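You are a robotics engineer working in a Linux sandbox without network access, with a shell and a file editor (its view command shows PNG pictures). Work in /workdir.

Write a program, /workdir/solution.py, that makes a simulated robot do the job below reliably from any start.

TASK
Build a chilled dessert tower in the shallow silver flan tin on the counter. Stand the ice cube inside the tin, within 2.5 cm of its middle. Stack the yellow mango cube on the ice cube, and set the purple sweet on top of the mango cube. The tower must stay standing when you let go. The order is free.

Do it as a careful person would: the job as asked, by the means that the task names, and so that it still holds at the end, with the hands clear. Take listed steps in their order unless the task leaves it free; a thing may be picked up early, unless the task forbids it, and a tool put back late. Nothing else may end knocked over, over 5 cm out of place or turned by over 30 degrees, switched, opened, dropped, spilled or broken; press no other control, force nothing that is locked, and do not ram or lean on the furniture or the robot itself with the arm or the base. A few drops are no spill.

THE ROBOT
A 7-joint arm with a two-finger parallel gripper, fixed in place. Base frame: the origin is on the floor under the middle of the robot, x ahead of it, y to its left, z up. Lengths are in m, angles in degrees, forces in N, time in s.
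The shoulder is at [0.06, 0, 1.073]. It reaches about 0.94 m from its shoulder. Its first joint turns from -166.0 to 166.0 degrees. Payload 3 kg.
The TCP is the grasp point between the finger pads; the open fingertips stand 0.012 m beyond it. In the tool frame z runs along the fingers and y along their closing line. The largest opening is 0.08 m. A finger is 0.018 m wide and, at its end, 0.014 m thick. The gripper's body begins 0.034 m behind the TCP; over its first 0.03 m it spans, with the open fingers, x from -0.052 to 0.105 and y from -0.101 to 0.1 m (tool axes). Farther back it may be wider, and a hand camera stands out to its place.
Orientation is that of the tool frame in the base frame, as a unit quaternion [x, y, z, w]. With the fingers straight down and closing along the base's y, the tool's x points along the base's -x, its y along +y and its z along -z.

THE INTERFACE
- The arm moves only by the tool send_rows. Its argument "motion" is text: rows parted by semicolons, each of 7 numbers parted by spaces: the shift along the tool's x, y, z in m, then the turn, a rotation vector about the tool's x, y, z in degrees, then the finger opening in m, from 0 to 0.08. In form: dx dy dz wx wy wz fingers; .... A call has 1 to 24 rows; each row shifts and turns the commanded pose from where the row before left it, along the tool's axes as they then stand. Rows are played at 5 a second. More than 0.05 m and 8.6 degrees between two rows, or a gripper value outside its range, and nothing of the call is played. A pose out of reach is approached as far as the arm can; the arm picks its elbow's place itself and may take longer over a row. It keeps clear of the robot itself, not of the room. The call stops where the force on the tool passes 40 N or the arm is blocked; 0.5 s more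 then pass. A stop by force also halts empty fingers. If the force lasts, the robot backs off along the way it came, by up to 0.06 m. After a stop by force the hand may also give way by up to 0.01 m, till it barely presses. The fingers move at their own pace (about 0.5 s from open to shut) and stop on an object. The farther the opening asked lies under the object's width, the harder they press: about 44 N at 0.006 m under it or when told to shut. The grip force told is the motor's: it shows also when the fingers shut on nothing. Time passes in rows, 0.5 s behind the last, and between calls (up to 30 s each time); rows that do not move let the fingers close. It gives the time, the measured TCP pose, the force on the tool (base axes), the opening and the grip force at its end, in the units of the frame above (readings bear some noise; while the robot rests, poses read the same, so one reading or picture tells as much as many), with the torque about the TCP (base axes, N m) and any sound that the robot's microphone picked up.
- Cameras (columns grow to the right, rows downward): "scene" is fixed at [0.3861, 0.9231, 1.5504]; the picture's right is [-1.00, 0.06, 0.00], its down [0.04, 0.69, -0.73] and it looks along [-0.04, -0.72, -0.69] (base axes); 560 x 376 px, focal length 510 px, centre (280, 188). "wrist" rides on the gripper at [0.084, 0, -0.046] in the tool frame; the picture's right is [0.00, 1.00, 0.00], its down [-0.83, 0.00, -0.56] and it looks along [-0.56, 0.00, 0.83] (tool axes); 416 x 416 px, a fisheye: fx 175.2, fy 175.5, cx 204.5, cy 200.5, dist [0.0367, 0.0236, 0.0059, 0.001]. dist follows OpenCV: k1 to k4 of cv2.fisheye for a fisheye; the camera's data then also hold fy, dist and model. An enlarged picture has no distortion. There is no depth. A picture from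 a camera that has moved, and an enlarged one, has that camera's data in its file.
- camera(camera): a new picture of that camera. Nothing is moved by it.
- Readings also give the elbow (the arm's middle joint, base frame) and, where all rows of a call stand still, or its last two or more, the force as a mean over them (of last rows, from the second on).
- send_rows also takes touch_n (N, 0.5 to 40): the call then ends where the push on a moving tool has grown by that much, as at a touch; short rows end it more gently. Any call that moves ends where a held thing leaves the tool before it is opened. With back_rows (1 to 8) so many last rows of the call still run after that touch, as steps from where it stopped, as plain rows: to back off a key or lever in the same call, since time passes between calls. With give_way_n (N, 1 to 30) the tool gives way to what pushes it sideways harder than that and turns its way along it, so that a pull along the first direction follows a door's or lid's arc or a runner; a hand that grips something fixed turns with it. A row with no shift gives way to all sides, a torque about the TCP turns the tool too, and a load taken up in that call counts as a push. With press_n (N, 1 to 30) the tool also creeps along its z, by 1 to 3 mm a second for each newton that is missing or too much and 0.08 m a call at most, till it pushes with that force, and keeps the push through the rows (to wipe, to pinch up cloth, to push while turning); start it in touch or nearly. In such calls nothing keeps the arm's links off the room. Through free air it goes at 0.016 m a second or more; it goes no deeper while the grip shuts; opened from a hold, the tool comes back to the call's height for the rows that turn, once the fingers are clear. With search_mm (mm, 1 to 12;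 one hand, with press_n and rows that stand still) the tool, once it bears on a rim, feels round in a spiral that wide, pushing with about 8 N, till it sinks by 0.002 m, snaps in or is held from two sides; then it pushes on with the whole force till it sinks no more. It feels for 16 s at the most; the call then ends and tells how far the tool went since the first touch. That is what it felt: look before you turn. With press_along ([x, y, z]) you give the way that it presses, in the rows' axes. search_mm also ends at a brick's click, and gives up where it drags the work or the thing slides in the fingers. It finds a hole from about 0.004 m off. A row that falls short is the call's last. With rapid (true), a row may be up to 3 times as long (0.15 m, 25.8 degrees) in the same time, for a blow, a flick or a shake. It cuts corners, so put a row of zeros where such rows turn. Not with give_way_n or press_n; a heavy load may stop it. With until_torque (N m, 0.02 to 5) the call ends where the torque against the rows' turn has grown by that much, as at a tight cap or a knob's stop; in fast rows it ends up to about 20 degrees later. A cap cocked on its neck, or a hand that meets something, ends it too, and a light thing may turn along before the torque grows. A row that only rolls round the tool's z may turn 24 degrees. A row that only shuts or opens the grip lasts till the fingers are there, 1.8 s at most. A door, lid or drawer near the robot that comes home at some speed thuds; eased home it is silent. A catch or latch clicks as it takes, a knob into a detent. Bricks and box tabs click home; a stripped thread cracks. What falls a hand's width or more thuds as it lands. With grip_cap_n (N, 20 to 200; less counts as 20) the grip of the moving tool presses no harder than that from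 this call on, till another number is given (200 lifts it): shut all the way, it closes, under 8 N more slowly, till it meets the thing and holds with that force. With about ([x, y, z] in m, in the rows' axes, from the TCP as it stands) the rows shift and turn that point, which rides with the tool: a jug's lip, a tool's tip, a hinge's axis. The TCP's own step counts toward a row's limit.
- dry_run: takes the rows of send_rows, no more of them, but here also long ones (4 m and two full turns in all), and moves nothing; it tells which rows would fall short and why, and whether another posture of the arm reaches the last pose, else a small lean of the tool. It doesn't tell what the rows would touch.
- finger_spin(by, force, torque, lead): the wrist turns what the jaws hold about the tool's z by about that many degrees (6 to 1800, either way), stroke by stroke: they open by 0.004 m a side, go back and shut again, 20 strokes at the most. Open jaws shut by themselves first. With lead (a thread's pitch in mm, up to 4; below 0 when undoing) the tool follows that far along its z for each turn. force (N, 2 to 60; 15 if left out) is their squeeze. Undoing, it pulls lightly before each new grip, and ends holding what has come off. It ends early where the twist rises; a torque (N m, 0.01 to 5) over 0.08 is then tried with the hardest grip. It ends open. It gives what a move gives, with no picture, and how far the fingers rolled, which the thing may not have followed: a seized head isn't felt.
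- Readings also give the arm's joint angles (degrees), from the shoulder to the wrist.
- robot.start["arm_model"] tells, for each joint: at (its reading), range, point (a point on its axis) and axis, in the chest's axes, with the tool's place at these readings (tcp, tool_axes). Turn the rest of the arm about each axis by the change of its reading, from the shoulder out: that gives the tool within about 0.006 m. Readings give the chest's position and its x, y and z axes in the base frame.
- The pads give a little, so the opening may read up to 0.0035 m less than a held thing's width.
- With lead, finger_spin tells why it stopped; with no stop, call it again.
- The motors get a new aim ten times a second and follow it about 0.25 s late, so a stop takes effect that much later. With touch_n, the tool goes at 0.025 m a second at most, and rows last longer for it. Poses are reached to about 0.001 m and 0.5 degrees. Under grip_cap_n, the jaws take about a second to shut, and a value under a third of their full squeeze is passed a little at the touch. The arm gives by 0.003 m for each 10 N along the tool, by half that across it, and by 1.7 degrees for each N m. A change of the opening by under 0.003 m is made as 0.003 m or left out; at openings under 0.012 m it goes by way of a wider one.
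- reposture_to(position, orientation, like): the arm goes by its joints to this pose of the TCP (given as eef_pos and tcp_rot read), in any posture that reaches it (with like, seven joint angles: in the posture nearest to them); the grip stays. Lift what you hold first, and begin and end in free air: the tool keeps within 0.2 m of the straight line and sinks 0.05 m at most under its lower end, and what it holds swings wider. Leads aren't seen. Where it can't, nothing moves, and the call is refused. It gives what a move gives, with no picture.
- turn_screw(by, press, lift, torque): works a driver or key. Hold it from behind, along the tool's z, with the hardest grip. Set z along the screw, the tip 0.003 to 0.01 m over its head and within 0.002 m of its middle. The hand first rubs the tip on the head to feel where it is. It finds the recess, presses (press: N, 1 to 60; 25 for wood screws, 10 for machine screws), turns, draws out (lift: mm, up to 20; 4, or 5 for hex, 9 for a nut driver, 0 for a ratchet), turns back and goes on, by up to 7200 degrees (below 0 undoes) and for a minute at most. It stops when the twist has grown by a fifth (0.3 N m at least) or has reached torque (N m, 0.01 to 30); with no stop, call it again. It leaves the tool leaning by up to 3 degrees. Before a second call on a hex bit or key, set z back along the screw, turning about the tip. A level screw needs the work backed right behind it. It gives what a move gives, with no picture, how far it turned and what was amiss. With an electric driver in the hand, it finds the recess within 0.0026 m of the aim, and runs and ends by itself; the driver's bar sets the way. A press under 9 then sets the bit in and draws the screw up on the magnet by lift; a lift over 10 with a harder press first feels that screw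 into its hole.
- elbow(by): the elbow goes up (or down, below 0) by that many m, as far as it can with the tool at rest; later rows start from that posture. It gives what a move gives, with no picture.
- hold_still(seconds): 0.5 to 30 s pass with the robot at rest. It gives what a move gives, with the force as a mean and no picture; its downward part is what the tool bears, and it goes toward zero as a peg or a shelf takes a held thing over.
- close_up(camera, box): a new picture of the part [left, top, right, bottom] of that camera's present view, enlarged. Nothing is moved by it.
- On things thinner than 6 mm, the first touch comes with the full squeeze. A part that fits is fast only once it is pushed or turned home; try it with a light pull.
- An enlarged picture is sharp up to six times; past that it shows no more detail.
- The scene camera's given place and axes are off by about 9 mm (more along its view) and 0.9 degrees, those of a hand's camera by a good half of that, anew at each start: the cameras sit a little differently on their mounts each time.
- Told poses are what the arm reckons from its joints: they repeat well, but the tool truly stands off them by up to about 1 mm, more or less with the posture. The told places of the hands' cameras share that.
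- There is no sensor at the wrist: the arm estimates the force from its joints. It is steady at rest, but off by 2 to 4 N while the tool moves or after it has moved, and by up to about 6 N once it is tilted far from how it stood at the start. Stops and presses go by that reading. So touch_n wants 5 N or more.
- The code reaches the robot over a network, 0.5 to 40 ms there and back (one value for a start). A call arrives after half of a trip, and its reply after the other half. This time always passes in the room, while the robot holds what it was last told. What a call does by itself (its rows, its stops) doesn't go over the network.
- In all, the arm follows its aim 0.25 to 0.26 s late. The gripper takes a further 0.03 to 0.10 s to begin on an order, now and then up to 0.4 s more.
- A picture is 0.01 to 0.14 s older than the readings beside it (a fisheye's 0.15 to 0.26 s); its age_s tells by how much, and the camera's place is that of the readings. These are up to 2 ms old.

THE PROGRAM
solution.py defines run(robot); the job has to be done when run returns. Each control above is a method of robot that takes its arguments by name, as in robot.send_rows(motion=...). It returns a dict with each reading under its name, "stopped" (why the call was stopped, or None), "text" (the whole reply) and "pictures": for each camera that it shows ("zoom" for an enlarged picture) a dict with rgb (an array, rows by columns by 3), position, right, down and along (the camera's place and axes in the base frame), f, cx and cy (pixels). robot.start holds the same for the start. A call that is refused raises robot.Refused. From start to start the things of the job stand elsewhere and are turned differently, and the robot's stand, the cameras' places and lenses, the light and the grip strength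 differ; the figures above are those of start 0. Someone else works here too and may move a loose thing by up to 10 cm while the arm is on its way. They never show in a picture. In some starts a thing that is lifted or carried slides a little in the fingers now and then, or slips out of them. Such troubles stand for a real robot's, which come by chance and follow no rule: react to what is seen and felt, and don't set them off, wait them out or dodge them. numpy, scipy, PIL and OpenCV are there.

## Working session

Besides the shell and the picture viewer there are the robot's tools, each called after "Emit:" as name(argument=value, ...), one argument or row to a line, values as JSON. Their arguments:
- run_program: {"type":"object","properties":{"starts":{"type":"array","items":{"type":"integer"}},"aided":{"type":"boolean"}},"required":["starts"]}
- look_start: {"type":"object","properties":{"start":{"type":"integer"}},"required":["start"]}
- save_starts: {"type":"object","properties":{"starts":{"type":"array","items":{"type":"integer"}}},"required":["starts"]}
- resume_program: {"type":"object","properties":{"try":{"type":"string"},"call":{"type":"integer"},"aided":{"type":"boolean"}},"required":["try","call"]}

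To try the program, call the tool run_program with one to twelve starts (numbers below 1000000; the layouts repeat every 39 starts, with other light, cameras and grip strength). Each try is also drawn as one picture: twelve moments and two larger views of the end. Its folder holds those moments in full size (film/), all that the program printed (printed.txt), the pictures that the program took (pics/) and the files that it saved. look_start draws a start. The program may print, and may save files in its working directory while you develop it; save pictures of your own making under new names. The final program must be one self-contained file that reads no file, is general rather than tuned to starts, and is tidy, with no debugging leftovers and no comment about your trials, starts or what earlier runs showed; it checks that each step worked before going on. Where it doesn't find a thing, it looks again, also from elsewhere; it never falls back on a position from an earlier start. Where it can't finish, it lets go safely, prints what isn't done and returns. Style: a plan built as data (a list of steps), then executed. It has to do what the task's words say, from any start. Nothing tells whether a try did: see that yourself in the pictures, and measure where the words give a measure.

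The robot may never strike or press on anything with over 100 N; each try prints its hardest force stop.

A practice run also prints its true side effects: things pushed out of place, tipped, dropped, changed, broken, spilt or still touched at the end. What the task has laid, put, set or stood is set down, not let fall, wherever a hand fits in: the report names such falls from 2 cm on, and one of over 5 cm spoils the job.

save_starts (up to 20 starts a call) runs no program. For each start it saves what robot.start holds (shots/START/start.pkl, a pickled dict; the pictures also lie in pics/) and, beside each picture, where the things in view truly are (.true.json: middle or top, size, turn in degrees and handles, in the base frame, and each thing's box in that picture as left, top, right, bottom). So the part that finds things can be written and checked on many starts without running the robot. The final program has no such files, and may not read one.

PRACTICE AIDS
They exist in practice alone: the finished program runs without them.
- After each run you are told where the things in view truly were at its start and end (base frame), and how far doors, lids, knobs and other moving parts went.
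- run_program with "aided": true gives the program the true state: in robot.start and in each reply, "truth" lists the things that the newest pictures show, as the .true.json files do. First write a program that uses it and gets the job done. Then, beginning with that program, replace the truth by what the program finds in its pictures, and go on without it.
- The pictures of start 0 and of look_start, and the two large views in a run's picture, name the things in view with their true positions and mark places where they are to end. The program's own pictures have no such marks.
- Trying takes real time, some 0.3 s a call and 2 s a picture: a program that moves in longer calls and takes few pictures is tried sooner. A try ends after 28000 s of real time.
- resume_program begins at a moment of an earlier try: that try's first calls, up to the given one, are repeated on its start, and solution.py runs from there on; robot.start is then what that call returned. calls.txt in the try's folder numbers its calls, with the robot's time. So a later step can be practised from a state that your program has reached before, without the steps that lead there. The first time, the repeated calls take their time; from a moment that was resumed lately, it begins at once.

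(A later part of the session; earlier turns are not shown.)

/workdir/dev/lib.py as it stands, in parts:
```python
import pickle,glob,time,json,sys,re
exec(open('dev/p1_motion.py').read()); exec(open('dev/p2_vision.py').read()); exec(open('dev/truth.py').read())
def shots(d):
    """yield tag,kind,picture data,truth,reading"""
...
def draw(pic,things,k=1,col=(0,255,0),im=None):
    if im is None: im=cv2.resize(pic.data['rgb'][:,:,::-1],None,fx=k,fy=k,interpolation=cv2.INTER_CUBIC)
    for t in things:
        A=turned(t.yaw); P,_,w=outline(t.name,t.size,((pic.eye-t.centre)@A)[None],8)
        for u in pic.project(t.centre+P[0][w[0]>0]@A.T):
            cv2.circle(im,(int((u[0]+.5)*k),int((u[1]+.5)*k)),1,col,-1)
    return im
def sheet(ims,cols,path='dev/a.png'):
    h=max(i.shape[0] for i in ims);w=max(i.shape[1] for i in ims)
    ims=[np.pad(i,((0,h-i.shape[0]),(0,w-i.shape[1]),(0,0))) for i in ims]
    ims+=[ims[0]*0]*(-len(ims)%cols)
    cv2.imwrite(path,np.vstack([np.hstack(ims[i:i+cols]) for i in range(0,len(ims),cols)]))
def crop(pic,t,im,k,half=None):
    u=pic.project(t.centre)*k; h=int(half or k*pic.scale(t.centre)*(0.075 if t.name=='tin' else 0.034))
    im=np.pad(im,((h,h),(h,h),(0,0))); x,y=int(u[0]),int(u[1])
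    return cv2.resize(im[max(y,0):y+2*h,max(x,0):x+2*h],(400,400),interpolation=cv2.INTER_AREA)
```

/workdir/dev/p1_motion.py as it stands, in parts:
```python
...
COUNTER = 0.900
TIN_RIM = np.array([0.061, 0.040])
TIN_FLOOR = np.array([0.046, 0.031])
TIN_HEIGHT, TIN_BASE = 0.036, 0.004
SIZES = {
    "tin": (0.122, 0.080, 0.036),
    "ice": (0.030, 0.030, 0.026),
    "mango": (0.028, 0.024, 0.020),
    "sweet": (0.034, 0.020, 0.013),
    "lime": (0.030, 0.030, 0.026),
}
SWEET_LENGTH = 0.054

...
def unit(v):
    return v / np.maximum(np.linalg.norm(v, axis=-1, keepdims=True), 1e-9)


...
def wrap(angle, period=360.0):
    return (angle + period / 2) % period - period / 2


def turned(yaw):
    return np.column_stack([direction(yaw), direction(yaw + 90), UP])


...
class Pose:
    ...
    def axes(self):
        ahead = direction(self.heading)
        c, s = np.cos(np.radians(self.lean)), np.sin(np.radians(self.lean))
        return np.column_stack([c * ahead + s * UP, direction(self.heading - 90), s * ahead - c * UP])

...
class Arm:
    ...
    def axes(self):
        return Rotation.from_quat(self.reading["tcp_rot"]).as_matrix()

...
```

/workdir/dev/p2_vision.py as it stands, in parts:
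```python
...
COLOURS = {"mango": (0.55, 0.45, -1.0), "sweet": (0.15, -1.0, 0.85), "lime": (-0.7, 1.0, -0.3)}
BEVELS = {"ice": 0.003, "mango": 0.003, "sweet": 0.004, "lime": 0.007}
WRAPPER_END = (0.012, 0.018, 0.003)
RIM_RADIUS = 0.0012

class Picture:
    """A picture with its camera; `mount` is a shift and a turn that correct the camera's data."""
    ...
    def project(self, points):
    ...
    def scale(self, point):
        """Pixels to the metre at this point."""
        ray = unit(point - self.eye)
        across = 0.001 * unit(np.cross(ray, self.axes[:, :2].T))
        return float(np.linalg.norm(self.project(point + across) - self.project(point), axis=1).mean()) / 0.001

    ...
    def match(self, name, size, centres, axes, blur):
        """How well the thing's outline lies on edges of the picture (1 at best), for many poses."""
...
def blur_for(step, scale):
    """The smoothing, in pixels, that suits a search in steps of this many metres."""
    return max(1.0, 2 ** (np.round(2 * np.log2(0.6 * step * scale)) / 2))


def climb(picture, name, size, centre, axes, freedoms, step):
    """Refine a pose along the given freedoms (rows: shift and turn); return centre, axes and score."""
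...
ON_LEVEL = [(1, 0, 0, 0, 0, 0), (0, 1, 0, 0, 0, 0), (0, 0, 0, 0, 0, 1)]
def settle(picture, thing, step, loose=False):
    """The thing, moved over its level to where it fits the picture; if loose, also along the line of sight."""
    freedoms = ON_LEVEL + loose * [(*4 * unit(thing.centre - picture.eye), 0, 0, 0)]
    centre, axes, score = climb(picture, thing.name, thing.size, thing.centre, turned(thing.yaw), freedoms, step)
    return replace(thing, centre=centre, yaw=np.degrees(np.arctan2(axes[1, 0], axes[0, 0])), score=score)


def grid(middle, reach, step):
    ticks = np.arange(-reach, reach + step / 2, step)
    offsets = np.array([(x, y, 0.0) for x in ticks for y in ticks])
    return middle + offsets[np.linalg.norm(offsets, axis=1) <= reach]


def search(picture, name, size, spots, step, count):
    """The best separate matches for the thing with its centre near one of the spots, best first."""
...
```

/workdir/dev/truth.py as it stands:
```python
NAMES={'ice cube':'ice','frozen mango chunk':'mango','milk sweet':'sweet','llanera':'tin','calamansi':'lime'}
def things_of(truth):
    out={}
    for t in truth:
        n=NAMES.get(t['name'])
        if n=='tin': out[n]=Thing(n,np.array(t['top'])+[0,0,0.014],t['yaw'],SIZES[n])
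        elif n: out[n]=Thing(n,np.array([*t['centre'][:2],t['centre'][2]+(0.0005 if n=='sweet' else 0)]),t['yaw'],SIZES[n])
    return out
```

```bash
cd /workdir; python - <<'E'
import json,glob,collections
S=collections.defaultdict(set)
for f in glob.glob('shots/*/pics/000_scene.true.json'):
    d=json.load(open(f))
    if isinstance(d,dict): d=d.get('things',d)
    for t in d: S[t['name']].add(tuple(t.get('size',())))
print(dict(S)); print(json.dumps(d)[:1800])
E
cat shots/0/pics/000_wrist.json; cat shots/5/pics/000_wrist.json; cat shots/5/pics/000_scene.json
```

```text
{'ice cube': {(0.03, 0.03, 0.026)}, 'llanera': {(0.074, 0.051)}, 'frozen mango chunk': {(0.028, 0.024, 0.02)}, 'milk sweet': {(0.034, 0.02, 0.013)}, 'middle hob right knob': {()}, 'middle hob left knob': {()}, 'flan mould': {(0.122, 0.08, 0.036)}, 'calamansi': {(0.03, 0.03, 0.026)}, 'far hob left knob': {()}}
[{"name": "ice cube", "centre": [0.537, 0.216, 0.913], "size": [0.03, 0.03, 0.026], "yaw": -124.0, "tilt": 0, "foot_top_z": [0.9, 0.926], "box": [322, 279, 348, 308]}, {"name": "llanera", "top": [0.432, 0.411, 0.904], "size": [0.074, 0.051], "yaw": -89.0}, {"name": "frozen mango chunk", "centre": [0.682, 0.377, 0.91], "size": [0.028, 0.024, 0.02], "yaw": -24.0, "tilt": 0, "foot_top_z": [0.9, 0.92], "box": [419, 224, 440, 243]}, {"name": "milk sweet", "centre": [0.518, 0.153, 0.906], "size": [0.034, 0.02, 0.013], "yaw": 39.0, "tilt": 0, "foot_top_z": [0.9, 0.913], "box": [298, 317, 334, 340]}, {"name": "flan mould", "centre": [0.432, 0.411, 0.918], "size": [0.122, 0.08, 0.036], "yaw": -89.0, "tilt": 0, "foot_top_z": [0.9, 0.936], "box": [267, 172, 314, 227]}]
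{"position": [0.04, 0.4294, 1.2441], "right": [-0.0008, 1.0, -0.0004], "down": [0.8262, 0.0008, 0.5634], "along": [0.5634, 0.0001, -0.8262], "f": 175.2, "cx": 204.5, "cy": 200.5, "fy": 175.5, "dist": [0.0367, 0.0236, 0.0059, 0.001], "model": "fisheye", "age_s": 0.2}{"position": [0.2604, 0.1586, 1.1968], "right": [0.001, 1.0, 0.0009], "down": [0.8273, -0.0013, 0.5618], "along": [0.5618, 0.0001, -0.8273], "f": 175.2, "cx": 204.5, "cy": 200.5, "fy": 175.5, "dist": [0.0367, 0.0236, 0.0059, 0.001], "model": "fisheye", "age_s": 0.186}{"position": [0.9701, 0.0368, 1.5703], "right": [0.5767, 0.817, 0.0], "down": [0.5372, -0.3792, -0.7534], "along": [-0.6155, 0.4344, -0.6576], "f": 516.5, "cx": 280.0, "cy": 188.0, "age_s": 0.13}
```

```bash
cd /workdir; cat > dev/t2.py <<'E'
exec(open('dev/lib.py').read())
from scipy.optimize import least_squares
def loose(pic,t):
    best=None
    ray=unit(t.centre-pic.eye); d=np.linalg.norm(t.centre-pic.eye)
    for k in (0.97,1.03,1.09):
        c=pic.eye+ray*d*k
        fr=[(*pic.axes[:,0],0,0,0),(*pic.axes[:,1],0,0,0),(0,0,0,0,0,1)]
        g=np.array([c+a*pic.axes[:,0]+b*pic.axes[:,1] for a in np.arange(-.012,.0121,.002) for b in np.arange(-.012,.0121,.002)])
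        s=pic.match(t.name,t.size,g,np.broadcast_to(turned(t.yaw),(len(g),3,3)),blur_for(.002,pic.scale(c)))
        c,A,s=climb(pic,t.name,t.size,g[s.argmax()],turned(t.yaw),fr+[(*(ray*d/t.size[0]),0,0,0)],0.001)
        if best is None or s>best[2]: best=c,A,s
    return best
out={}
for d in sorted(glob.glob('runs/00[67]_*'))[int(sys.argv[1])::2]:
    rows=[]
    for tag,kind,p,T,rd in shots(d):
        if kind=='zoom_wrist' and tag.startswith(('survey','low','hover')):
            n=tag.split()[1]; pic=Picture(p); t=T[n]
            c,A,s=loose(pic,t)
            rows.append((tag,n,(t.centre-pic.eye)@pic.axes,(c-pic.eye)@pic.axes,s))
    P=np.array([r[2] for r in rows]);Q=np.array([r[3] for r in rows])
    def res(m):
        q=(P-m[:3])@Rotation.from_rotvec(m[3:]).as_matrix()
        return np.r_[((unit(q)-unit(Q))*np.linalg.norm(q,axis=1)[:,None]).ravel()/0.0005,m[:3]/.006,m[3:]/.01]
    m=least_squares(res,np.zeros(6),loss='cauchy').x
    q=(P-m[:3])@Rotation.from_rotvec(m[3:]).as_matrix()
    lat=np.linalg.norm((unit(q)-unit(Q))*np.linalg.norm(q,axis=1)[:,None],axis=1)*1000
    ratio=np.linalg.norm(Q,axis=1)/np.linalg.norm(q,axis=1)
    N=np.array([r[1] for r in rows])
    print(d[5:],np.round(m[:3]*1000,1),np.round(np.degrees(m[3:]),2),'lat %.1f %.1f'%(np.median(lat),lat.max()),{n:round(float(np.median(ratio[N==n])),3) for n in('ice','mango','sweet','tin')},flush=True)
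    out[d]=m
pickle.dump(out,open('dev/mounts%s.pkl'%sys.argv[1],'wb'))
E
export OMP_NUM_THREADS=1; time (python dev/t2.py 0 & python dev/t2.py 1; wait)
```

```text
006_start10 [ 0.3  1.8 -1.8] [0.25 0.05 0.18] lat 0.7 2.4 {'ice': 1.022, 'mango': 1.03, 'sweet': 1.043, 'tin': 0.965}
006_start1 [-2.4  0.2 -7.2] [-0.2  -0.16  0.21] lat 1.0 2.5 {'ice': 1.02, 'mango': 1.027, 'sweet': 1.038, 'tin': 0.995}
006_start2 [-4.2  5.8  3.5] [0.46 0.22 0.27] lat 0.7 3.6 {'ice': 1.016, 'mango': 1.034, 'sweet': 1.047, 'tin': 0.981}
006_start12 [-4.   4.6  2.7] [-0.38 -0.48  0.42] lat 0.4 1.8 {'ice': 1.023, 'mango': 1.026, 'sweet': 1.046, 'tin': 0.983}
006_start28 [ 2.8 -1.8 -6.4] [-0.32 -0.21 -0.04] lat 0.5 1.4 {'ice': 1.044, 'mango': 1.034, 'sweet': 1.047, 'tin': 1.007}
006_start20 [  0.6  -0.5 -11. ] [ 0.42 -0.19 -0.49] lat 0.6 2.0 {'ice': 1.017, 'mango': 1.031, 'sweet': 1.043, 'tin': 0.968}
006_start31 [  2.8  -1.4 -14. ] [ 0.7   0.07 -0.07] lat 0.9 4.7 {'ice': 1.017, 'mango': 1.028, 'sweet': 1.044, 'tin': 1.003}
006_start3 [-0.2 -1.7 -1.2] [-0.44  0.18 -0.17] lat 0.6 2.2 {'ice': 1.014, 'mango': 1.028, 'sweet': 1.051, 'tin': 0.967}
006_start5 [-0.8  0.6 -2.3] [ 0.09  0.2  -0.99] lat 0.6 1.9 {'ice': 1.033, 'mango': 1.031, 'sweet': 1.053, 'tin': 1.011}
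006_start4 [-0.3 -2.4  0.8] [-0.64 -0.23 -0.49] lat 0.9 1.8 {'ice': 1.029, 'mango': 1.028, 'sweet': 1.058, 'tin': 0.974}
006_start8 [ 2.9 -0.2 -4. ] [ 0.54 -0.54 -0.11] lat 0.7 2.6 {'ice': 1.024, 'mango': 1.024, 'sweet': 1.04, 'tin': 0.997}
006_start6 [ 1.5 -1.3  4.6] [-0.16 -0.34 -0.33] lat 0.8 3.1 {'ice': 1.03, 'mango': 1.031, 'sweet': 1.049, 'tin': 0.973}
007_start48 [ 1.7  6.1 -2.1] [-0.35 -0.05  0.06] lat 0.7 3.1 {'ice': 1.032, 'mango': 1.026, 'sweet': 1.052, 'tin': 0.97}
007_start46 [-4.5  6.2  0.2] [-0.06 -0.96  0.03] lat 0.8 3.7 {'ice': 1.028, 'mango': 1.029, 'sweet': 1.049, 'tin': 0.986}
007_start50 [-4.1  6.4 -7.6] [ 0.41 -0.47 -0.43] lat 1.7 3.2 {'ice': 1.025, 'mango': 1.029, 'sweet': 1.043, 'tin': 0.996}
007_start49 [-1.6  5.7  0.4] [ 0.47 -0.23 -0.01] lat 1.4 3.6 {'ice': 1.024, 'mango': 1.033, 'sweet': 1.054, 'tin': 1.008}
007_start54 [-0.4  4.  -0.5] [-0.49  0.12 -0.34] lat 0.6 1.5 {'ice': 1.027, 'mango': 1.03, 'sweet': 1.054, 'tin': 0.989}
007_start53 [ 1.  -1.1 -7. ] [-0.02  0.1   0.12] lat 0.7 3.3 {'ice': 1.014, 'mango': 1.023, 'sweet': 1.045, 'tin': 0.997}
007_start56 [  0.6   7.1 -13.9] [ 0.65 -0.29  0.5 ] lat 0.8 23.6 {'ice': 1.024, 'mango': 1.02, 'sweet': 1.042, 'tin': 0.994}
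007_start58 [-1.   0.5  1.8] [-0.05  0.44  0.27] lat 0.6 1.3 {'ice': 1.02, 'mango': 1.02, 'sweet': 1.047, 'tin': 0.98}
007_start55 [-4.6 -1.7  1.2] [-0.21 -0.67 -0.17] lat 0.8 1.8 {'ice': 1.024, 'mango': 1.034, 'sweet': 1.05, 'tin': 0.989}
007_start70 [ 2.9  5.5 -8.5] [ 0.02 -0.29 -0.07] lat 0.9 4.2 {'ice': 1.02, 'mango': 1.028, 'sweet': 1.051, 'tin': 0.986}
007_start57 [ -0.9   0.2 -10.5] [-0.33 -0.03  0.52] lat 0.5 1.3 {'ice': 1.019, 'mango': 1.026, 'sweet': 1.049, 'tin': 0.986}
007_start60 [-2.6  1.5 -8.1] [0.07 0.45 0.  ] lat 0.4 2.8 {'ice': 1.021, 'mango': 1.028, 'sweet': 1.044, 'tin': 0.991}
real	0m35.670s
user	1m2.842s
sys	0m4.171s
```

```bash
cd /workdir; cat > dev/t3.py <<'E'
exec(open('dev/lib.py').read())
M={**pickle.load(open('dev/mounts0.pkl','rb')),**pickle.load(open('dev/mounts1.pkl','rb'))}
name=sys.argv[1]; data=[]
for d in sorted(M)[::2]:
    for tag,kind,p,T,rd in shots(d):
        if kind=='zoom_wrist' and tag.startswith(('survey','low','hover')) and tag.split()[1]==name:
            data.append([Picture(p,M[d]),T[name],T[name].centre,turned(T[name].yaw)])
print(len(data))
def setp(v):
    global WRAPPER_END,SWEET_LENGTH,TIN_RIM,TIN_FLOOR,RIM_RADIUS,TIN_BASE,RIM_Z
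    v=np.array(v)/1000
    if name=='tin':
        TIN_RIM=v[:2];TIN_FLOOR=v[2:4];RIM_RADIUS=v[4];TIN_BASE=v[5]; return SIZES[name]
    BEVELS[name]=v[3]
    if name=='sweet': WRAPPER_END=tuple(v[4:7]);SWEET_LENGTH=v[7]
    return tuple(v[:3])
def total(v,step=0.0004,keep=False):
    size=setp(v); S=[]
    for r in data:
        pic,t,c,A=r
        c,A,s=climb(pic,name,size,c,A,ON_LEVEL,step); S.append(s)
        if keep: r[2:]=c,A
    return np.mean(S)
v=np.array({'ice':[30,30,26,4],'mango':[28,24,20,4],'sweet':[33,19.5,13,4,11,17,3,52],'tin':[60.5,39.5,46,31,1.2,4]}[name],float)
total(v,0.002,True)
for st in (0.8,0.4,0.2):
    best=total(v,keep=True)
    for rep in range(2):
      for i in range(len(v)):
        for sg in(-1,1):
            w=v.copy(); w[i]+=sg*st
            if name=='ice' and i<2: w[:2]=w[i]
            s=total(w)
            if s>best: best=total(w,keep=True);v=w;break
    print(name,st,v,round(best,3),flush=True)
E
export OMP_NUM_THREADS=1; time ( (python dev/t3.py ice; python dev/t3.py tin; python dev/t3.py mango) & python dev/t3.py sweet; wait)
```

```text
60
ice 0.8 [30. 30. 26.  4.] 0.707
ice 0.4 [30.  30.  25.6  4. ] 0.716
60
sweet 0.8 [32.2 18.7 12.2  4.  11.8 17.8  2.2 52. ] 0.478
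ice 0.2 [30.  30.  26.   4.2] 0.725
36
tin 0.8 [60.5 41.1 47.6 31.8  1.2  4. ] 0.434
sweet 0.4 [32.6 19.5 11.4  4.4 11.4 17.8  2.6 52. ] 0.494
tin 0.4 [60.1 41.5 47.6 32.6  0.8  3.6] 0.482
tin 0.2 [60.3 41.5 47.6 32.8  1.   3.4] 0.493
61
mango 0.8 [28.  24.  19.2  4. ] 0.761
sweet 0.2 [33.  19.5 11.4  4.6 11.4 17.8  2.6 51.8] 0.497
mango 0.4 [28.  24.  19.6  4. ] 0.765
mango 0.2 [28.  23.8 19.6  4. ] 0.765
real	0m36.744s
user	1m6.372s
sys	0m2.807s
```

```bash
cd /workdir; python - <<'E'
import re
s=open('dev/p2_vision.py').read()
s=s.replace('BEVELS = {"ice": 0.003, "mango": 0.003, "sweet": 0.004, "lime": 0.007}','BEVELS = {"ice": 0.0042, "mango": 0.0043, "sweet": 0.005, "lime": 0.012}')
s=s.replace('WRAPPER_END = (0.012, 0.018, 0.003)','WRAPPER_END = (0.0114, 0.0178, 0.0026)').replace('RIM_RADIUS = 0.0012','RIM_RADIUS = 0.001')
open('dev/p2_vision.py','w').write(s)
s=open('dev/p1_motion.py').read()
s=s.replace('TIN_RIM = np.array([0.061, 0.040])','TIN_RIM = np.array([0.0603, 0.0415])').replace('TIN_FLOOR = np.array([0.046, 0.031])','TIN_FLOOR = np.array([0.0476, 0.0326])').replace('SWEET_LENGTH = 0.054','SWEET_LENGTH = 0.052')
open('dev/p1_motion.py','w').write(s)
E
cat > dev/t1.py <<'E'
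exec(open('dev/lib.py').read())
M={**pickle.load(open('dev/mounts0.pkl','rb')),**pickle.load(open('dev/mounts1.pkl','rb'))}
ims=[]
for d in sys.argv[2:]:
  for tag,kind,p,T,rd in shots(d):
    if kind=='zoom_wrist' and tag.startswith(('survey','low','hover')) and tag.split()[1] in sys.argv[1]:
        n=tag.split()[1]; pic=Picture(p,M[d]); t0=time.time()
        g=settle(pic,T[n],0.001)
        print(tag,np.round(1000*(g.centre-T[n].centre),1),round(wrap(g.yaw-T[n].yaw,90),1),round(g.score,2),'%.2fs'%(time.time()-t0))
        ims.append(crop(pic,g,draw(pic,[g],3),3))
sheet(ims[:16],4)
E
python dev/t1.py sweet,tin runs/007_start60 runs/006_start5
```

```text
survey sweet [-0.3  0.   0. ] 0.0 0.45 0.03s
survey tin [-0.6 -0.5  0. ] 0.7 0.57 0.06s
survey sweet [-0.1  0.1  0. ] 0.0 0.51 0.03s
survey tin [-0.6 -0.6  0. ] 0.3 0.45 0.06s
survey sweet [0.  0.2 0. ] 0.0 0.42 0.02s
survey tin [-0.5 -0.6  0. ] -1.6 0.35 0.06s
hover sweet [-1.  -0.1  0. ] 0.0 0.41 0.03s
low sweet [-0.8 -0.2  0. ] 0.0 0.31 0.03s
survey sweet [-1.1 -0.5  0. ] 0.0 0.46 0.03s
survey tin [0.5 0.1 0. ] -1.9 0.4 0.04s
survey sweet [-0.4 -0.3  0. ] -0.5 0.42 0.02s
survey tin [-0.4 -0.1  0. ] -0.3 0.56 0.04s
survey sweet [-1.2 -0.4  0. ] -0.5 0.43 0.03s
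survey tin [-0.4 -0.4  0. ] 0.4 0.47 0.05s
hover sweet [ 0.  -0.3  0. ] 0.0 0.42 0.02s
low sweet [1.  1.4 0. ] 0.0 0.37 0.03s
```

View /workdir/dev/a.png

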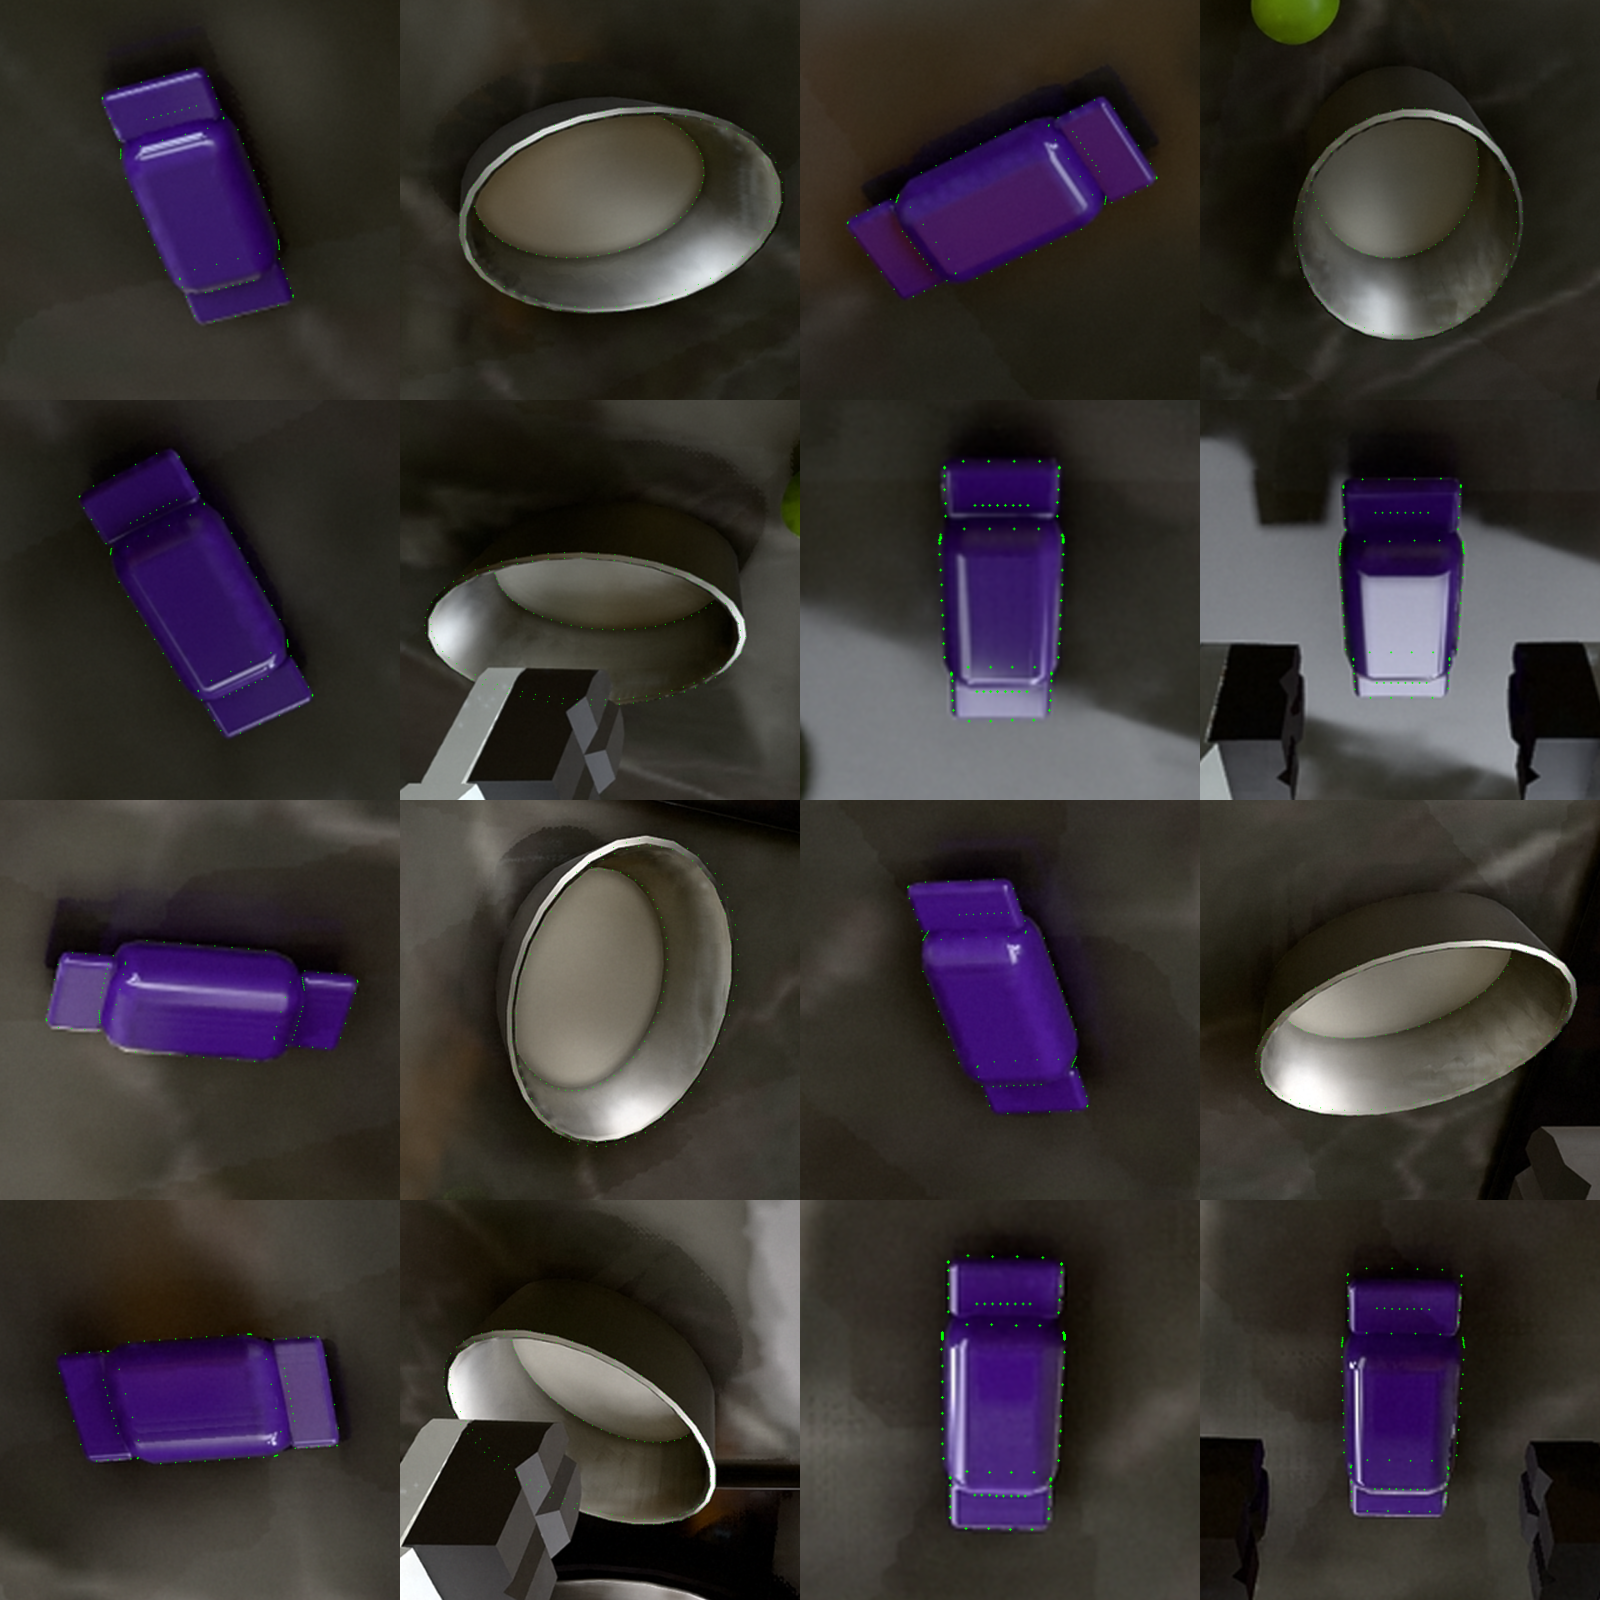

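```bash
cd /workdir; grep -h "touch [TF]" runs/007_*/dbg.txt | head -40; python - <<'E'
import pickle,glob,numpy as np
for k in range(0,39,6):
    s=pickle.load(open(f'shots/{k}/start.pkl','rb')); print([x for x in s if x!='pictures'] if k==0 else '', s.get('chest position'), s['eef_pos'])
st,log=pickle.load(open('runs/007_start46/log.pkl','rb'))
on=False
for n,tag,kw,r in log:
    if tag in('near ice','touch ice') and n=='send_rows': print(tag,kw.get('touch_n'),kw['motion'][:80],len(kw['motion'].split(';')),'\n   ',r['text'][:420].replace('\n',' | '))
E
```

```text
  touch True [0.  0.7 0.1] [0.  0.  0.8] [0.1 1.3 1. ]
  touch True [ 0.1  0.2 -0. ] [0.5 1.1 0.6] [-0.1  1.7  2.3]
  touch True [0.  0.  0.5] [-1.9  0.9  0.5] [-0.6  0.8  1.9]
  touch True [ 0.4  0.6 -0.3] [-0.2  0.2  1.3] [1.1 0.2 3.1]
  touch True [-0.3 -0.6 -0.3] [-0.3  0.8  0.5] [1.2 1.7 1.8]
  touch True [0.1 0.6 0.1] [-0.5  1.5  0.2] [-0.6  0.6  2.1]
  touch True [-0.1  0.2  0.4] [-1.  -1.5 -0.3] [-0.5 -0.7 -0.1]
  touch True [0.2 0.7 0.2] [ 0.2 -1.2 -0.8] [0.2 0.6 0.4]
  touch True [-0.1  0.3 -0.3] [ 1.1 -1.3  1.8] [ 1.8 -0.1  2.2]
  touch True [-0.6  0.4  0.1] [-1.4 -1.2  0.5] [-1.4 -1.7  2.1]
  touch True [-0.1 -0.7 -0.5] [-0.5  0.5  2.3] [-0.9 -0.7  3.3]
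  touch True [0.1 0.1 1.6] [-0.2 -1.4  2.5] [ 0.  -0.9  3.6]
  touch True [-0.2 -0.1 -0. ] [-2.   1.5 -0.5] [-1.7  2.3  1.3]
  touch True [ 0.5 -0.4 -0. ] [-1.4  0.9 -0.4] [-1.9  1.5  0.2]
  touch True [ 0.7  0.4 -0. ] [-1.2  0.2 -0.6] [-1.6 -0.8  2.1]
  touch True [-0.2 -0.5 -0.2] [ 0.4 -1.  -1.7] [ 0.4 -1.4  3.7]
  touch True [-0.1 -1.1 -0.5] [-1.3 -0.5  0. ] [-0.1 -0.9  3.4]
  touch True [ 0.4 -0.6  0.4] [-1.3 -0.1 -0.9] [ 0.6 -1.1  1.8]
  touch True [0.2 0.4 0.3] [-0.5  0.2  1.3] [-0.7 -0.4  1.9]
  touch True [ 0.2 -0.5  1.6] [-0.2  0.   1.7] [-0.4 -0.5  1.6]
  touch True [0.2 0.  1. ] [0.4 0.3 1.4] [-1.4 -0.3  3. ]
  touch True [0.  0.5 0.3] [-0.5 -0.7  3.3] [-0.2 -1.6  3.5]
  touch True [ 0.3 -0.5 -0.7] [1.  0.4 3.7] [ 0.2 -0.7  4.1]
  touch True [0.1 1.  0.2] [0.2 0.3 2. ] [0.8 0.4 3.7]
  touch True [0.5 0.1 0.6] [-0.9  0.1 -0.3] [-0.8  0.2  0.7]
  touch True [ 0.  -0.2 -0.4] [ 0.   0.2 -0.1] [-0.2 -0.6  1.7]
  touch True [ 0.6 -0.1  0. ] [ 0.3 -0.8  0.6] [0.7 0.2 2.3]
  touch True [ 0.1 -0.1 -0.5] [ 0.8 -0.1  1. ] [-0.1  0.2  5.8]
  touch True [ 0.4 -0.1  0.2] [ 0.3 -0.7 -0.8] [-0.9 -1.2  3.9]
  touch True [ 0.  -1.1 -0.6] [-0.3 -0.2 -1.6] [-0.3  0.4  3.5]
  touch True [0.2 0.9 0.3] [-0.1  1.8  1.6] [-0.3  1.7  2.5]
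  touch True [-1.  -0.4  0.5] [0.3 1.4 0.6] [0.7 1.6 2.8]
  touch True [0.7 0.2 0.6] [-0.7  0.5  0. ] [-0.7  1.2  1.4]
  touch True [-0.1  0.9  0.5] [ 0.1  0.  -0.3] [-1.4  1.1  0.3]
  touch True [-0.5  0.1 -0.8] [-1.6  0.   1.2] [-0.4  0.   1.4]
  touch True [-0.4  0.1  2. ] [ 0.5 -0.1 -1.6] [-0.4 -1.1  0.6]
['stopped', 'text', 't', 'eef_pos', 'tcp_rot', 'wrist_force', 'wrist_torque', 'gripper_width', 'finger_force', 'joint angles', 'elbow', 'chest position', 'chest axes', 'arm_model'] [0.0, -0.0001, 1.073] [0.1247, 0.4299, 1.1998]
 [-0.0, 0.0001, 1.073] [0.2819, 0.3949, 1.1319]
 [-0.0, -0.0001, 1.0731] [0.3685, 0.4017, 1.1225]
 [0.0, 0.0002, 1.073] [0.391, 0.3622, 1.2024]
 [-0.0001, -0.0, 1.073] [0.4899, -0.0138, 1.1595]
 [0.0001, 0.0002, 1.0731] [0.3458, 0.2675, 1.1469]
 [-0.0001, -0.0, 1.0731] [0.3886, 0.2972, 1.1313]
near ice 6 0.00000 0.00000 0.00093 0.00000 0.00000 0.00000 0.00000;0.00000 0.00000 0.00093  14 
    t: 28.8 | eef_pos: [0.4619, 0.4989, 0.925] | tcp_rot: [-0.669, 0.743, 0.001, 0.0] | wrist_force: [0.1, 1.3, 1.0] | wrist_torque: [-0.31, 0.06, -0.04] | gripper_width: 0.0294 | finger_force: 34.1 | joint angles: [51.8, 25.3, -0.7, 106.0, 0.7, 48.7, -33.3] | elbow: [0.1908, 0.1639, 1.3229] | joints allow a turn about the tool's z of: [180.0, -210.0] | chest position: [-0.0002, -0.0002, 1.073] | chest axes: [[1.0, 0.0, 0.0], [0.0, 1.0, 0.0],
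touch ice None 0 0 0 0 0 0 0.0370;0 0 0 0 0 0 0.0370 2 
    t: 29.9 | eef_pos: [0.4618, 0.4989, 0.9251] | tcp_rot: [-0.669, 0.743, 0.002, 0.0] | wrist_force: [0.0, 1.5, 0.4] | mean force: [-0.04, 1.44, 0.68] | wrist_torque: [-0.32, 0.06, -0.04] | gripper_width: 0.0374 | finger_force: 0.1 | joint angles: [51.8, 25.3, -0.7, 106.0, 0.7, 48.7, -33.3] | elbow: [0.1908, 0.1639, 1.3229] | joints allow a turn about the tool's z of: [180.0, -210.0] | chest position: [-0.0002, -0.0002, 1.073] | chest axes: [[
touch ice None -0.00001 0.00001 -0.00875 0.08517 0.00000 -0.00011 0.03700;-0.00001 0.00000 -0.0 9 
    t: 32.2 | eef_pos: [0.4616, 0.4983, 0.9946] | tcp_rot: [-0.669, 0.743, 0.001, 0.0] | wrist_force: [-1.0, 0.5, -2.2] | wrist_torque: [-0.05, -0.08, -0.04] | gripper_width: 0.0374 | finger_force: 0.1 | joint angles: [51.3, 19.9, -0.2, 103.2, 0.3, 56.9, -33.1] | elbow: [0.1759, 0.144, 1.3419] | joints allow a turn about the tool's z of: [160.0, -180.0] | chest position: [-0.0002, -0.0002, 1.073] | chest axes: [[1.0, 0.0, 0.0], [0.0, 1.0, 0.0
touch ice None 0 0 0 0 0 0 0.0800;0 0 0 0 0 0 0.0800 2 
    t: 33.5 | eef_pos: [0.4615, 0.4983, 0.9945] | tcp_rot: [-0.669, 0.743, 0.001, 0.0] | wrist_force: [-0.9, 0.4, -2.4] | mean force: [-0.82, 0.47, -2.44] | wrist_torque: [-0.05, -0.06, -0.05] | gripper_width: 0.0794 | finger_force: 0.0 | joint angles: [51.3, 19.9, -0.2, 103.2, 0.3, 56.9, -33.1] | elbow: [0.1759, 0.144, 1.3419] | joints allow a turn about the tool's z of: [160.0, -180.0] | chest position: [-0.0002, -0.0002, 1.073] | chest axes:
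```

```bash
cd /workdir; cat > dev/t4.py <<'E'
exec(open('dev/lib.py').read())
def zone(pic,name,step):
    g=grid(np.array([0.06,0,COUNTER+SIZES[name][2]/2]),1.0,step)
    g=g[(np.linalg.norm(g[:,:2]-[.06,0],axis=1)>0.28)&(g[:,0]>0.1)]
    u=pic.project(g); H,W=pic.rgb.shape[:2]
    return g[(u[:,0]>5)&(u[:,0]<W-5)&(u[:,1]>5)&(u[:,1]<H-5)&((g-pic.eye)@pic.axes[:,2]>0)]
for k in range(int(sys.argv[1]),39,2):
    st=pickle.load(open(f'shots/{k}/start.pkl','rb')); T=things_of(json.load(open(f'shots/{k}/pics/000_scene.true.json')))
    pic=Picture(st['pictures']['scene']); o=[];t0=time.time()
    for n in('mango','sweet','lime','ice','tin'):
        step=0.008 if n=='tin' else 0.005
        z=zone(pic,n,step)
        f=search(pic,n,SIZES[n],z,step,6)
        if n not in T: o.append(f'{n} hidden {f[0].score:.2f}');continue
        e=[np.linalg.norm(x.centre-T[n].centre) for x in f]
        ok=[i for i in range(len(f)) if e[i]<0.045]
        fs=max([x.score for x,d in zip(f,e) if d>=0.045]+[0])
        o.append(f'{n} '+(f'#{ok[0]} {f[ok[0]].score:.2f} {e[ok[0]]*1000:2.0f}' if ok else 'MISS      ')+f' /{fs:.2f}')
    print(k,' | '.join(o),'%.1fs'%(time.time()-t0),flush=True)
E
export OMP_NUM_THREADS=1; time (python dev/t4.py 0 & python dev/t4.py 1; wait)
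```

```text
Traceback (most recent call last):
  File "/workdir/dev/t4.py", line 8, in <module>
    st=pickle.load(open(f'shots/{k}/start.pkl','rb')); T=things_of(json.load(open(f'shots/{k}/pics/000_scene.true.json')))
                                                         ~~~~~~~~~^^^^^^^^^^^^^^^^^^^^^^^^^^^^^^^^^^^^^^^^^^^^^^^^^^^^^^^^
  File "<string>", line 5, in things_of
TypeError: string indices must be integers, not 'str'
Traceback (most recent call last):
  File "/workdir/dev/t4.py", line 8, in <module>
    st=pickle.load(open(f'shots/{k}/start.pkl','rb')); T=things_of(json.load(open(f'shots/{k}/pics/000_scene.true.json')))
                                                         ~~~~~~~~~^^^^^^^^^^^^^^^^^^^^^^^^^^^^^^^^^^^^^^^^^^^^^^^^^^^^^^^^
  File "<string>", line 5, in things_of
TypeError: string indices must be integers, not 'str'

real	0m0.609s
user	0m0.865s
sys	0m0.132s
```

```bash
cd /workdir; sed -i "s/000_scene.true.json')))/000_scene.true.json'))['things'])/" dev/t4.py; export OMP_NUM_THREADS=1; time (python dev/t4.py 0 & python dev/t4.py 1; wait)
```

```text
1 mango #0 0.73  8 /0.22 | sweet #0 0.44  9 /0.00 | lime hidden 0.19 | ice MISS       /0.41 | tin MISS       /0.28 5.7s
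0 mango #0 0.76  9 /0.29 | sweet #0 0.48  8 /0.00 | lime hidden 0.24 | ice #0 0.72  9 /0.33 | tin #0 0.50  6 /0.27 6.6s
3 mango #0 0.71 11 /0.25 | sweet #0 0.48  9 /0.00 | lime hidden 0.36 | ice #0 0.74  8 /0.43 | tin #0 0.43  9 /0.26 5.1s
2 mango #0 0.78 20 /0.69 | sweet #0 0.49 19 /0.19 | lime hidden 0.68 | ice #0 0.60 24 /0.44 | tin MISS       /0.31 6.8s
5 mango #0 0.73 20 /0.47 | sweet #0 0.42 19 /0.00 | lime hidden 0.47 | ice #1 0.44 22 /0.44 | tin #0 0.46 21 /0.30 4.7s
4 mango #0 0.77 15 /0.65 | sweet MISS       /0.17 | lime hidden 0.64 | ice MISS       /0.42 | tin #0 0.37 17 /0.24 4.3s
6 mango #0 0.69 18 /0.47 | sweet #0 0.29 21 /0.13 | lime #0 0.48 23 /0.21 | ice #0 0.41 23 /0.39 | tin MISS       /0.32 4.0s
7 mango #0 0.72 31 /0.64 | sweet #0 0.49 25 /0.15 | lime #0 0.61 23 /0.24 | ice #0 0.66 21 /0.45 | tin #0 0.38 26 /0.26 8.0s
8 mango #0 0.82 14 /0.66 | sweet MISS       /0.15 | lime hidden 0.61 | ice MISS       /0.45 | tin #0 0.40 12 /0.30 4.5s
9 mango #0 0.74 10 /0.49 | sweet #0 0.45 13 /0.17 | lime #0 0.48 15 /0.22 | ice #0 0.64 10 /0.39 | tin #0 0.45 10 /0.34 4.2s
10 mango #0 0.80 44 /0.65 | sweet #0 0.43 42 /0.19 | lime hidden 0.62 | ice #0 0.84 31 /0.46 | tin #0 0.52 38 /0.38 6.5s
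11 mango #0 0.75 18 /0.63 | sweet MISS       /0.30 | lime hidden 0.64 | ice #0 0.74 20 /0.46 | tin MISS       /0.29 8.0s
12 mango #0 0.81 17 /0.62 | sweet #0 0.39 19 /0.00 | lime #0 0.62 18 /0.20 | ice #0 0.64 18 /0.41 | tin #0 0.39 23 /0.33 4.2s
13 mango #0 0.81 14 /0.70 | sweet #0 0.47 13 /0.00 | lime #0 0.67 14 /0.23 | ice #0 0.74 14 /0.50 | tin #0 0.52 14 /0.28 6.8s
14 mango #0 0.80  4 /0.67 | sweet #0 0.51  3 /0.22 | lime hidden 0.66 | ice #0 0.74  3 /0.44 | tin #0 0.42  4 /0.28 7.4s
15 mango #0 0.83 13 /0.68 | sweet #0 0.48 10 /0.16 | lime #0 0.66 13 /0.22 | ice #0 0.73 13 /0.44 | tin MISS       /0.25 4.1s
16 mango #0 0.79  9 /0.66 | sweet #0 0.49 12 /0.18 | lime hidden 0.67 | ice #0 0.62 15 /0.43 | tin #0 0.34 13 /0.29 6.2s
17 mango #0 0.70 15 /0.61 | sweet #0 0.47 13 /0.37 | lime #0 0.61 16 /0.48 | ice MISS       /0.43 | tin MISS       /0.41 9.9s
18 mango #0 0.81 27 /0.66 | sweet #0 0.52 26 /0.18 | lime #0 0.64 29 /0.22 | ice #0 0.69 22 /0.41 | tin #0 0.42 27 /0.29 7.0s
19 mango #0 0.82 21 /0.58 | sweet #0 0.40 21 /0.20 | lime hidden 0.59 | ice #0 0.71 26 /0.48 | tin #0 0.46 24 /0.24 4.2s
21 mango #0 0.81 26 /0.62 | sweet #0 0.44 26 /0.00 | lime hidden 0.59 | ice #0 0.72 29 /0.40 | tin #0 0.39 31 /0.18 1.8s
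20 mango #0 0.79 11 /0.65 | sweet #0 0.44 11 /0.00 | lime hidden 0.60 | ice #0 0.77  5 /0.41 | tin #0 0.46  7 /0.26 5.8s
22 mango #0 0.80  9 /0.60 | sweet #0 0.48 10 /0.16 | lime hidden 0.59 | ice #0 0.70 10 /0.48 | tin #0 0.45 10 /0.33 5.0s
23 mango #0 0.76 19 /0.37 | sweet #0 0.47 17 /0.20 | lime hidden 0.26 | ice #0 0.67 16 /0.47 | tin #0 0.41 16 /0.22 6.5s
25 mango #0 0.83 37 /0.70 | sweet #0 0.53 35 /0.20 | lime hidden 0.68 | ice #0 0.78 33 /0.46 | tin #0 0.46 28 /0.30 6.3s
24 mango #0 0.78 10 /0.67 | sweet #0 0.51 15 /0.21 | lime hidden 0.64 | ice #0 0.71 11 /0.38 | tin #0 0.46  7 /0.36 7.6s
27 mango #0 0.77 13 /0.60 | sweet #0 0.36 12 /0.19 | lime #0 0.59 13 /0.22 | ice #0 0.63 12 /0.41 | tin #0 0.37 12 /0.24 4.5s
26 mango #0 0.75 21 /0.53 | sweet #0 0.35 15 /0.00 | lime #0 0.51 25 /0.16 | ice #0 0.77 20 /0.33 | tin #0 0.44 24 /0.30 4.4s
29 mango #0 0.78  4 /0.61 | sweet #0 0.45  4 /0.00 | lime hidden 0.59 | ice MISS       /0.36 | tin #0 0.48  3 /0.14 1.9s
28 mango #0 0.72  5 /0.51 | sweet #0 0.38  4 /0.00 | lime #0 0.52  5 /0.17 | ice #1 0.44  4 /0.45 | tin #0 0.43  5 /0.31 4.2s
31 mango #0 0.75 14 /0.53 | sweet #0 0.43 14 /0.00 | lime #0 0.49 16 /0.21 | ice #0 0.69 18 /0.42 | tin #0 0.42 19 /0.28 4.5s
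30 mango #0 0.63 30 /0.55 | sweet #0 0.48 26 /0.00 | lime #0 0.56 27 /0.23 | ice #0 0.62 35 /0.41 | tin #0 0.39 31 /0.28 5.1s
33 mango #0 0.78  7 /0.60 | sweet #0 0.44 14 /0.00 | lime #0 0.57 11 /0.20 | ice #0 0.47 15 /0.43 | tin #0 0.37 15 /0.33 3.9s
32 mango #0 0.81  2 /0.64 | sweet MISS       /0.15 | lime hidden 0.62 | ice MISS       /0.40 | tin MISS       /0.19 1.7s
35 mango #0 0.69  6 /0.53 | sweet #0 0.47  5 /0.15 | lime #0 0.57  7 /0.22 | ice #0 0.66  7 /0.46 | tin #0 0.41  7 /0.18 4.1s
34 mango #0 0.79  9 /0.64 | sweet #0 0.39  8 /0.18 | lime hidden 0.59 | ice #0 0.72  8 /0.42 | tin #0 0.45  7 /0.29 4.6s
37 mango #0 0.73 13 /0.46 | sweet #0 0.28 18 /0.13 | lime hidden 0.49 | ice MISS       /0.21 | tin MISS       /0.11 1.7s
36 mango #0 0.81 10 /0.67 | sweet #0 0.49 16 /0.23 | lime #0 0.66  8 /0.20 | ice #0 0.76 11 /0.45 | tin #0 0.46 13 /0.29 6.7s
38 mango #0 0.66 26 /0.53 | sweet #0 0.15 20 /0.13 | lime hidden 0.54 | ice #0 0.67 26 /0.34 | tin #0 0.34 23 /0.18 2.1s
real	1m45.458s
user	3m14.826s
sys	0m5.812s
```

```bash
cd /workdir; python - <<'E'
exec(open('dev/lib.py').read())
ims=[]
for d in ('runs/007_start60','runs/005_start37'):
  for tag,kind,p,T,rd in shots(d):
    if kind=='wrist' and tag.startswith(('survey','hover ice','over mango','done sweet')):
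        ims.append(p['rgb'][:,:,::-1])
sheet(ims[:12],4)
E
```

```text
(no output)
```

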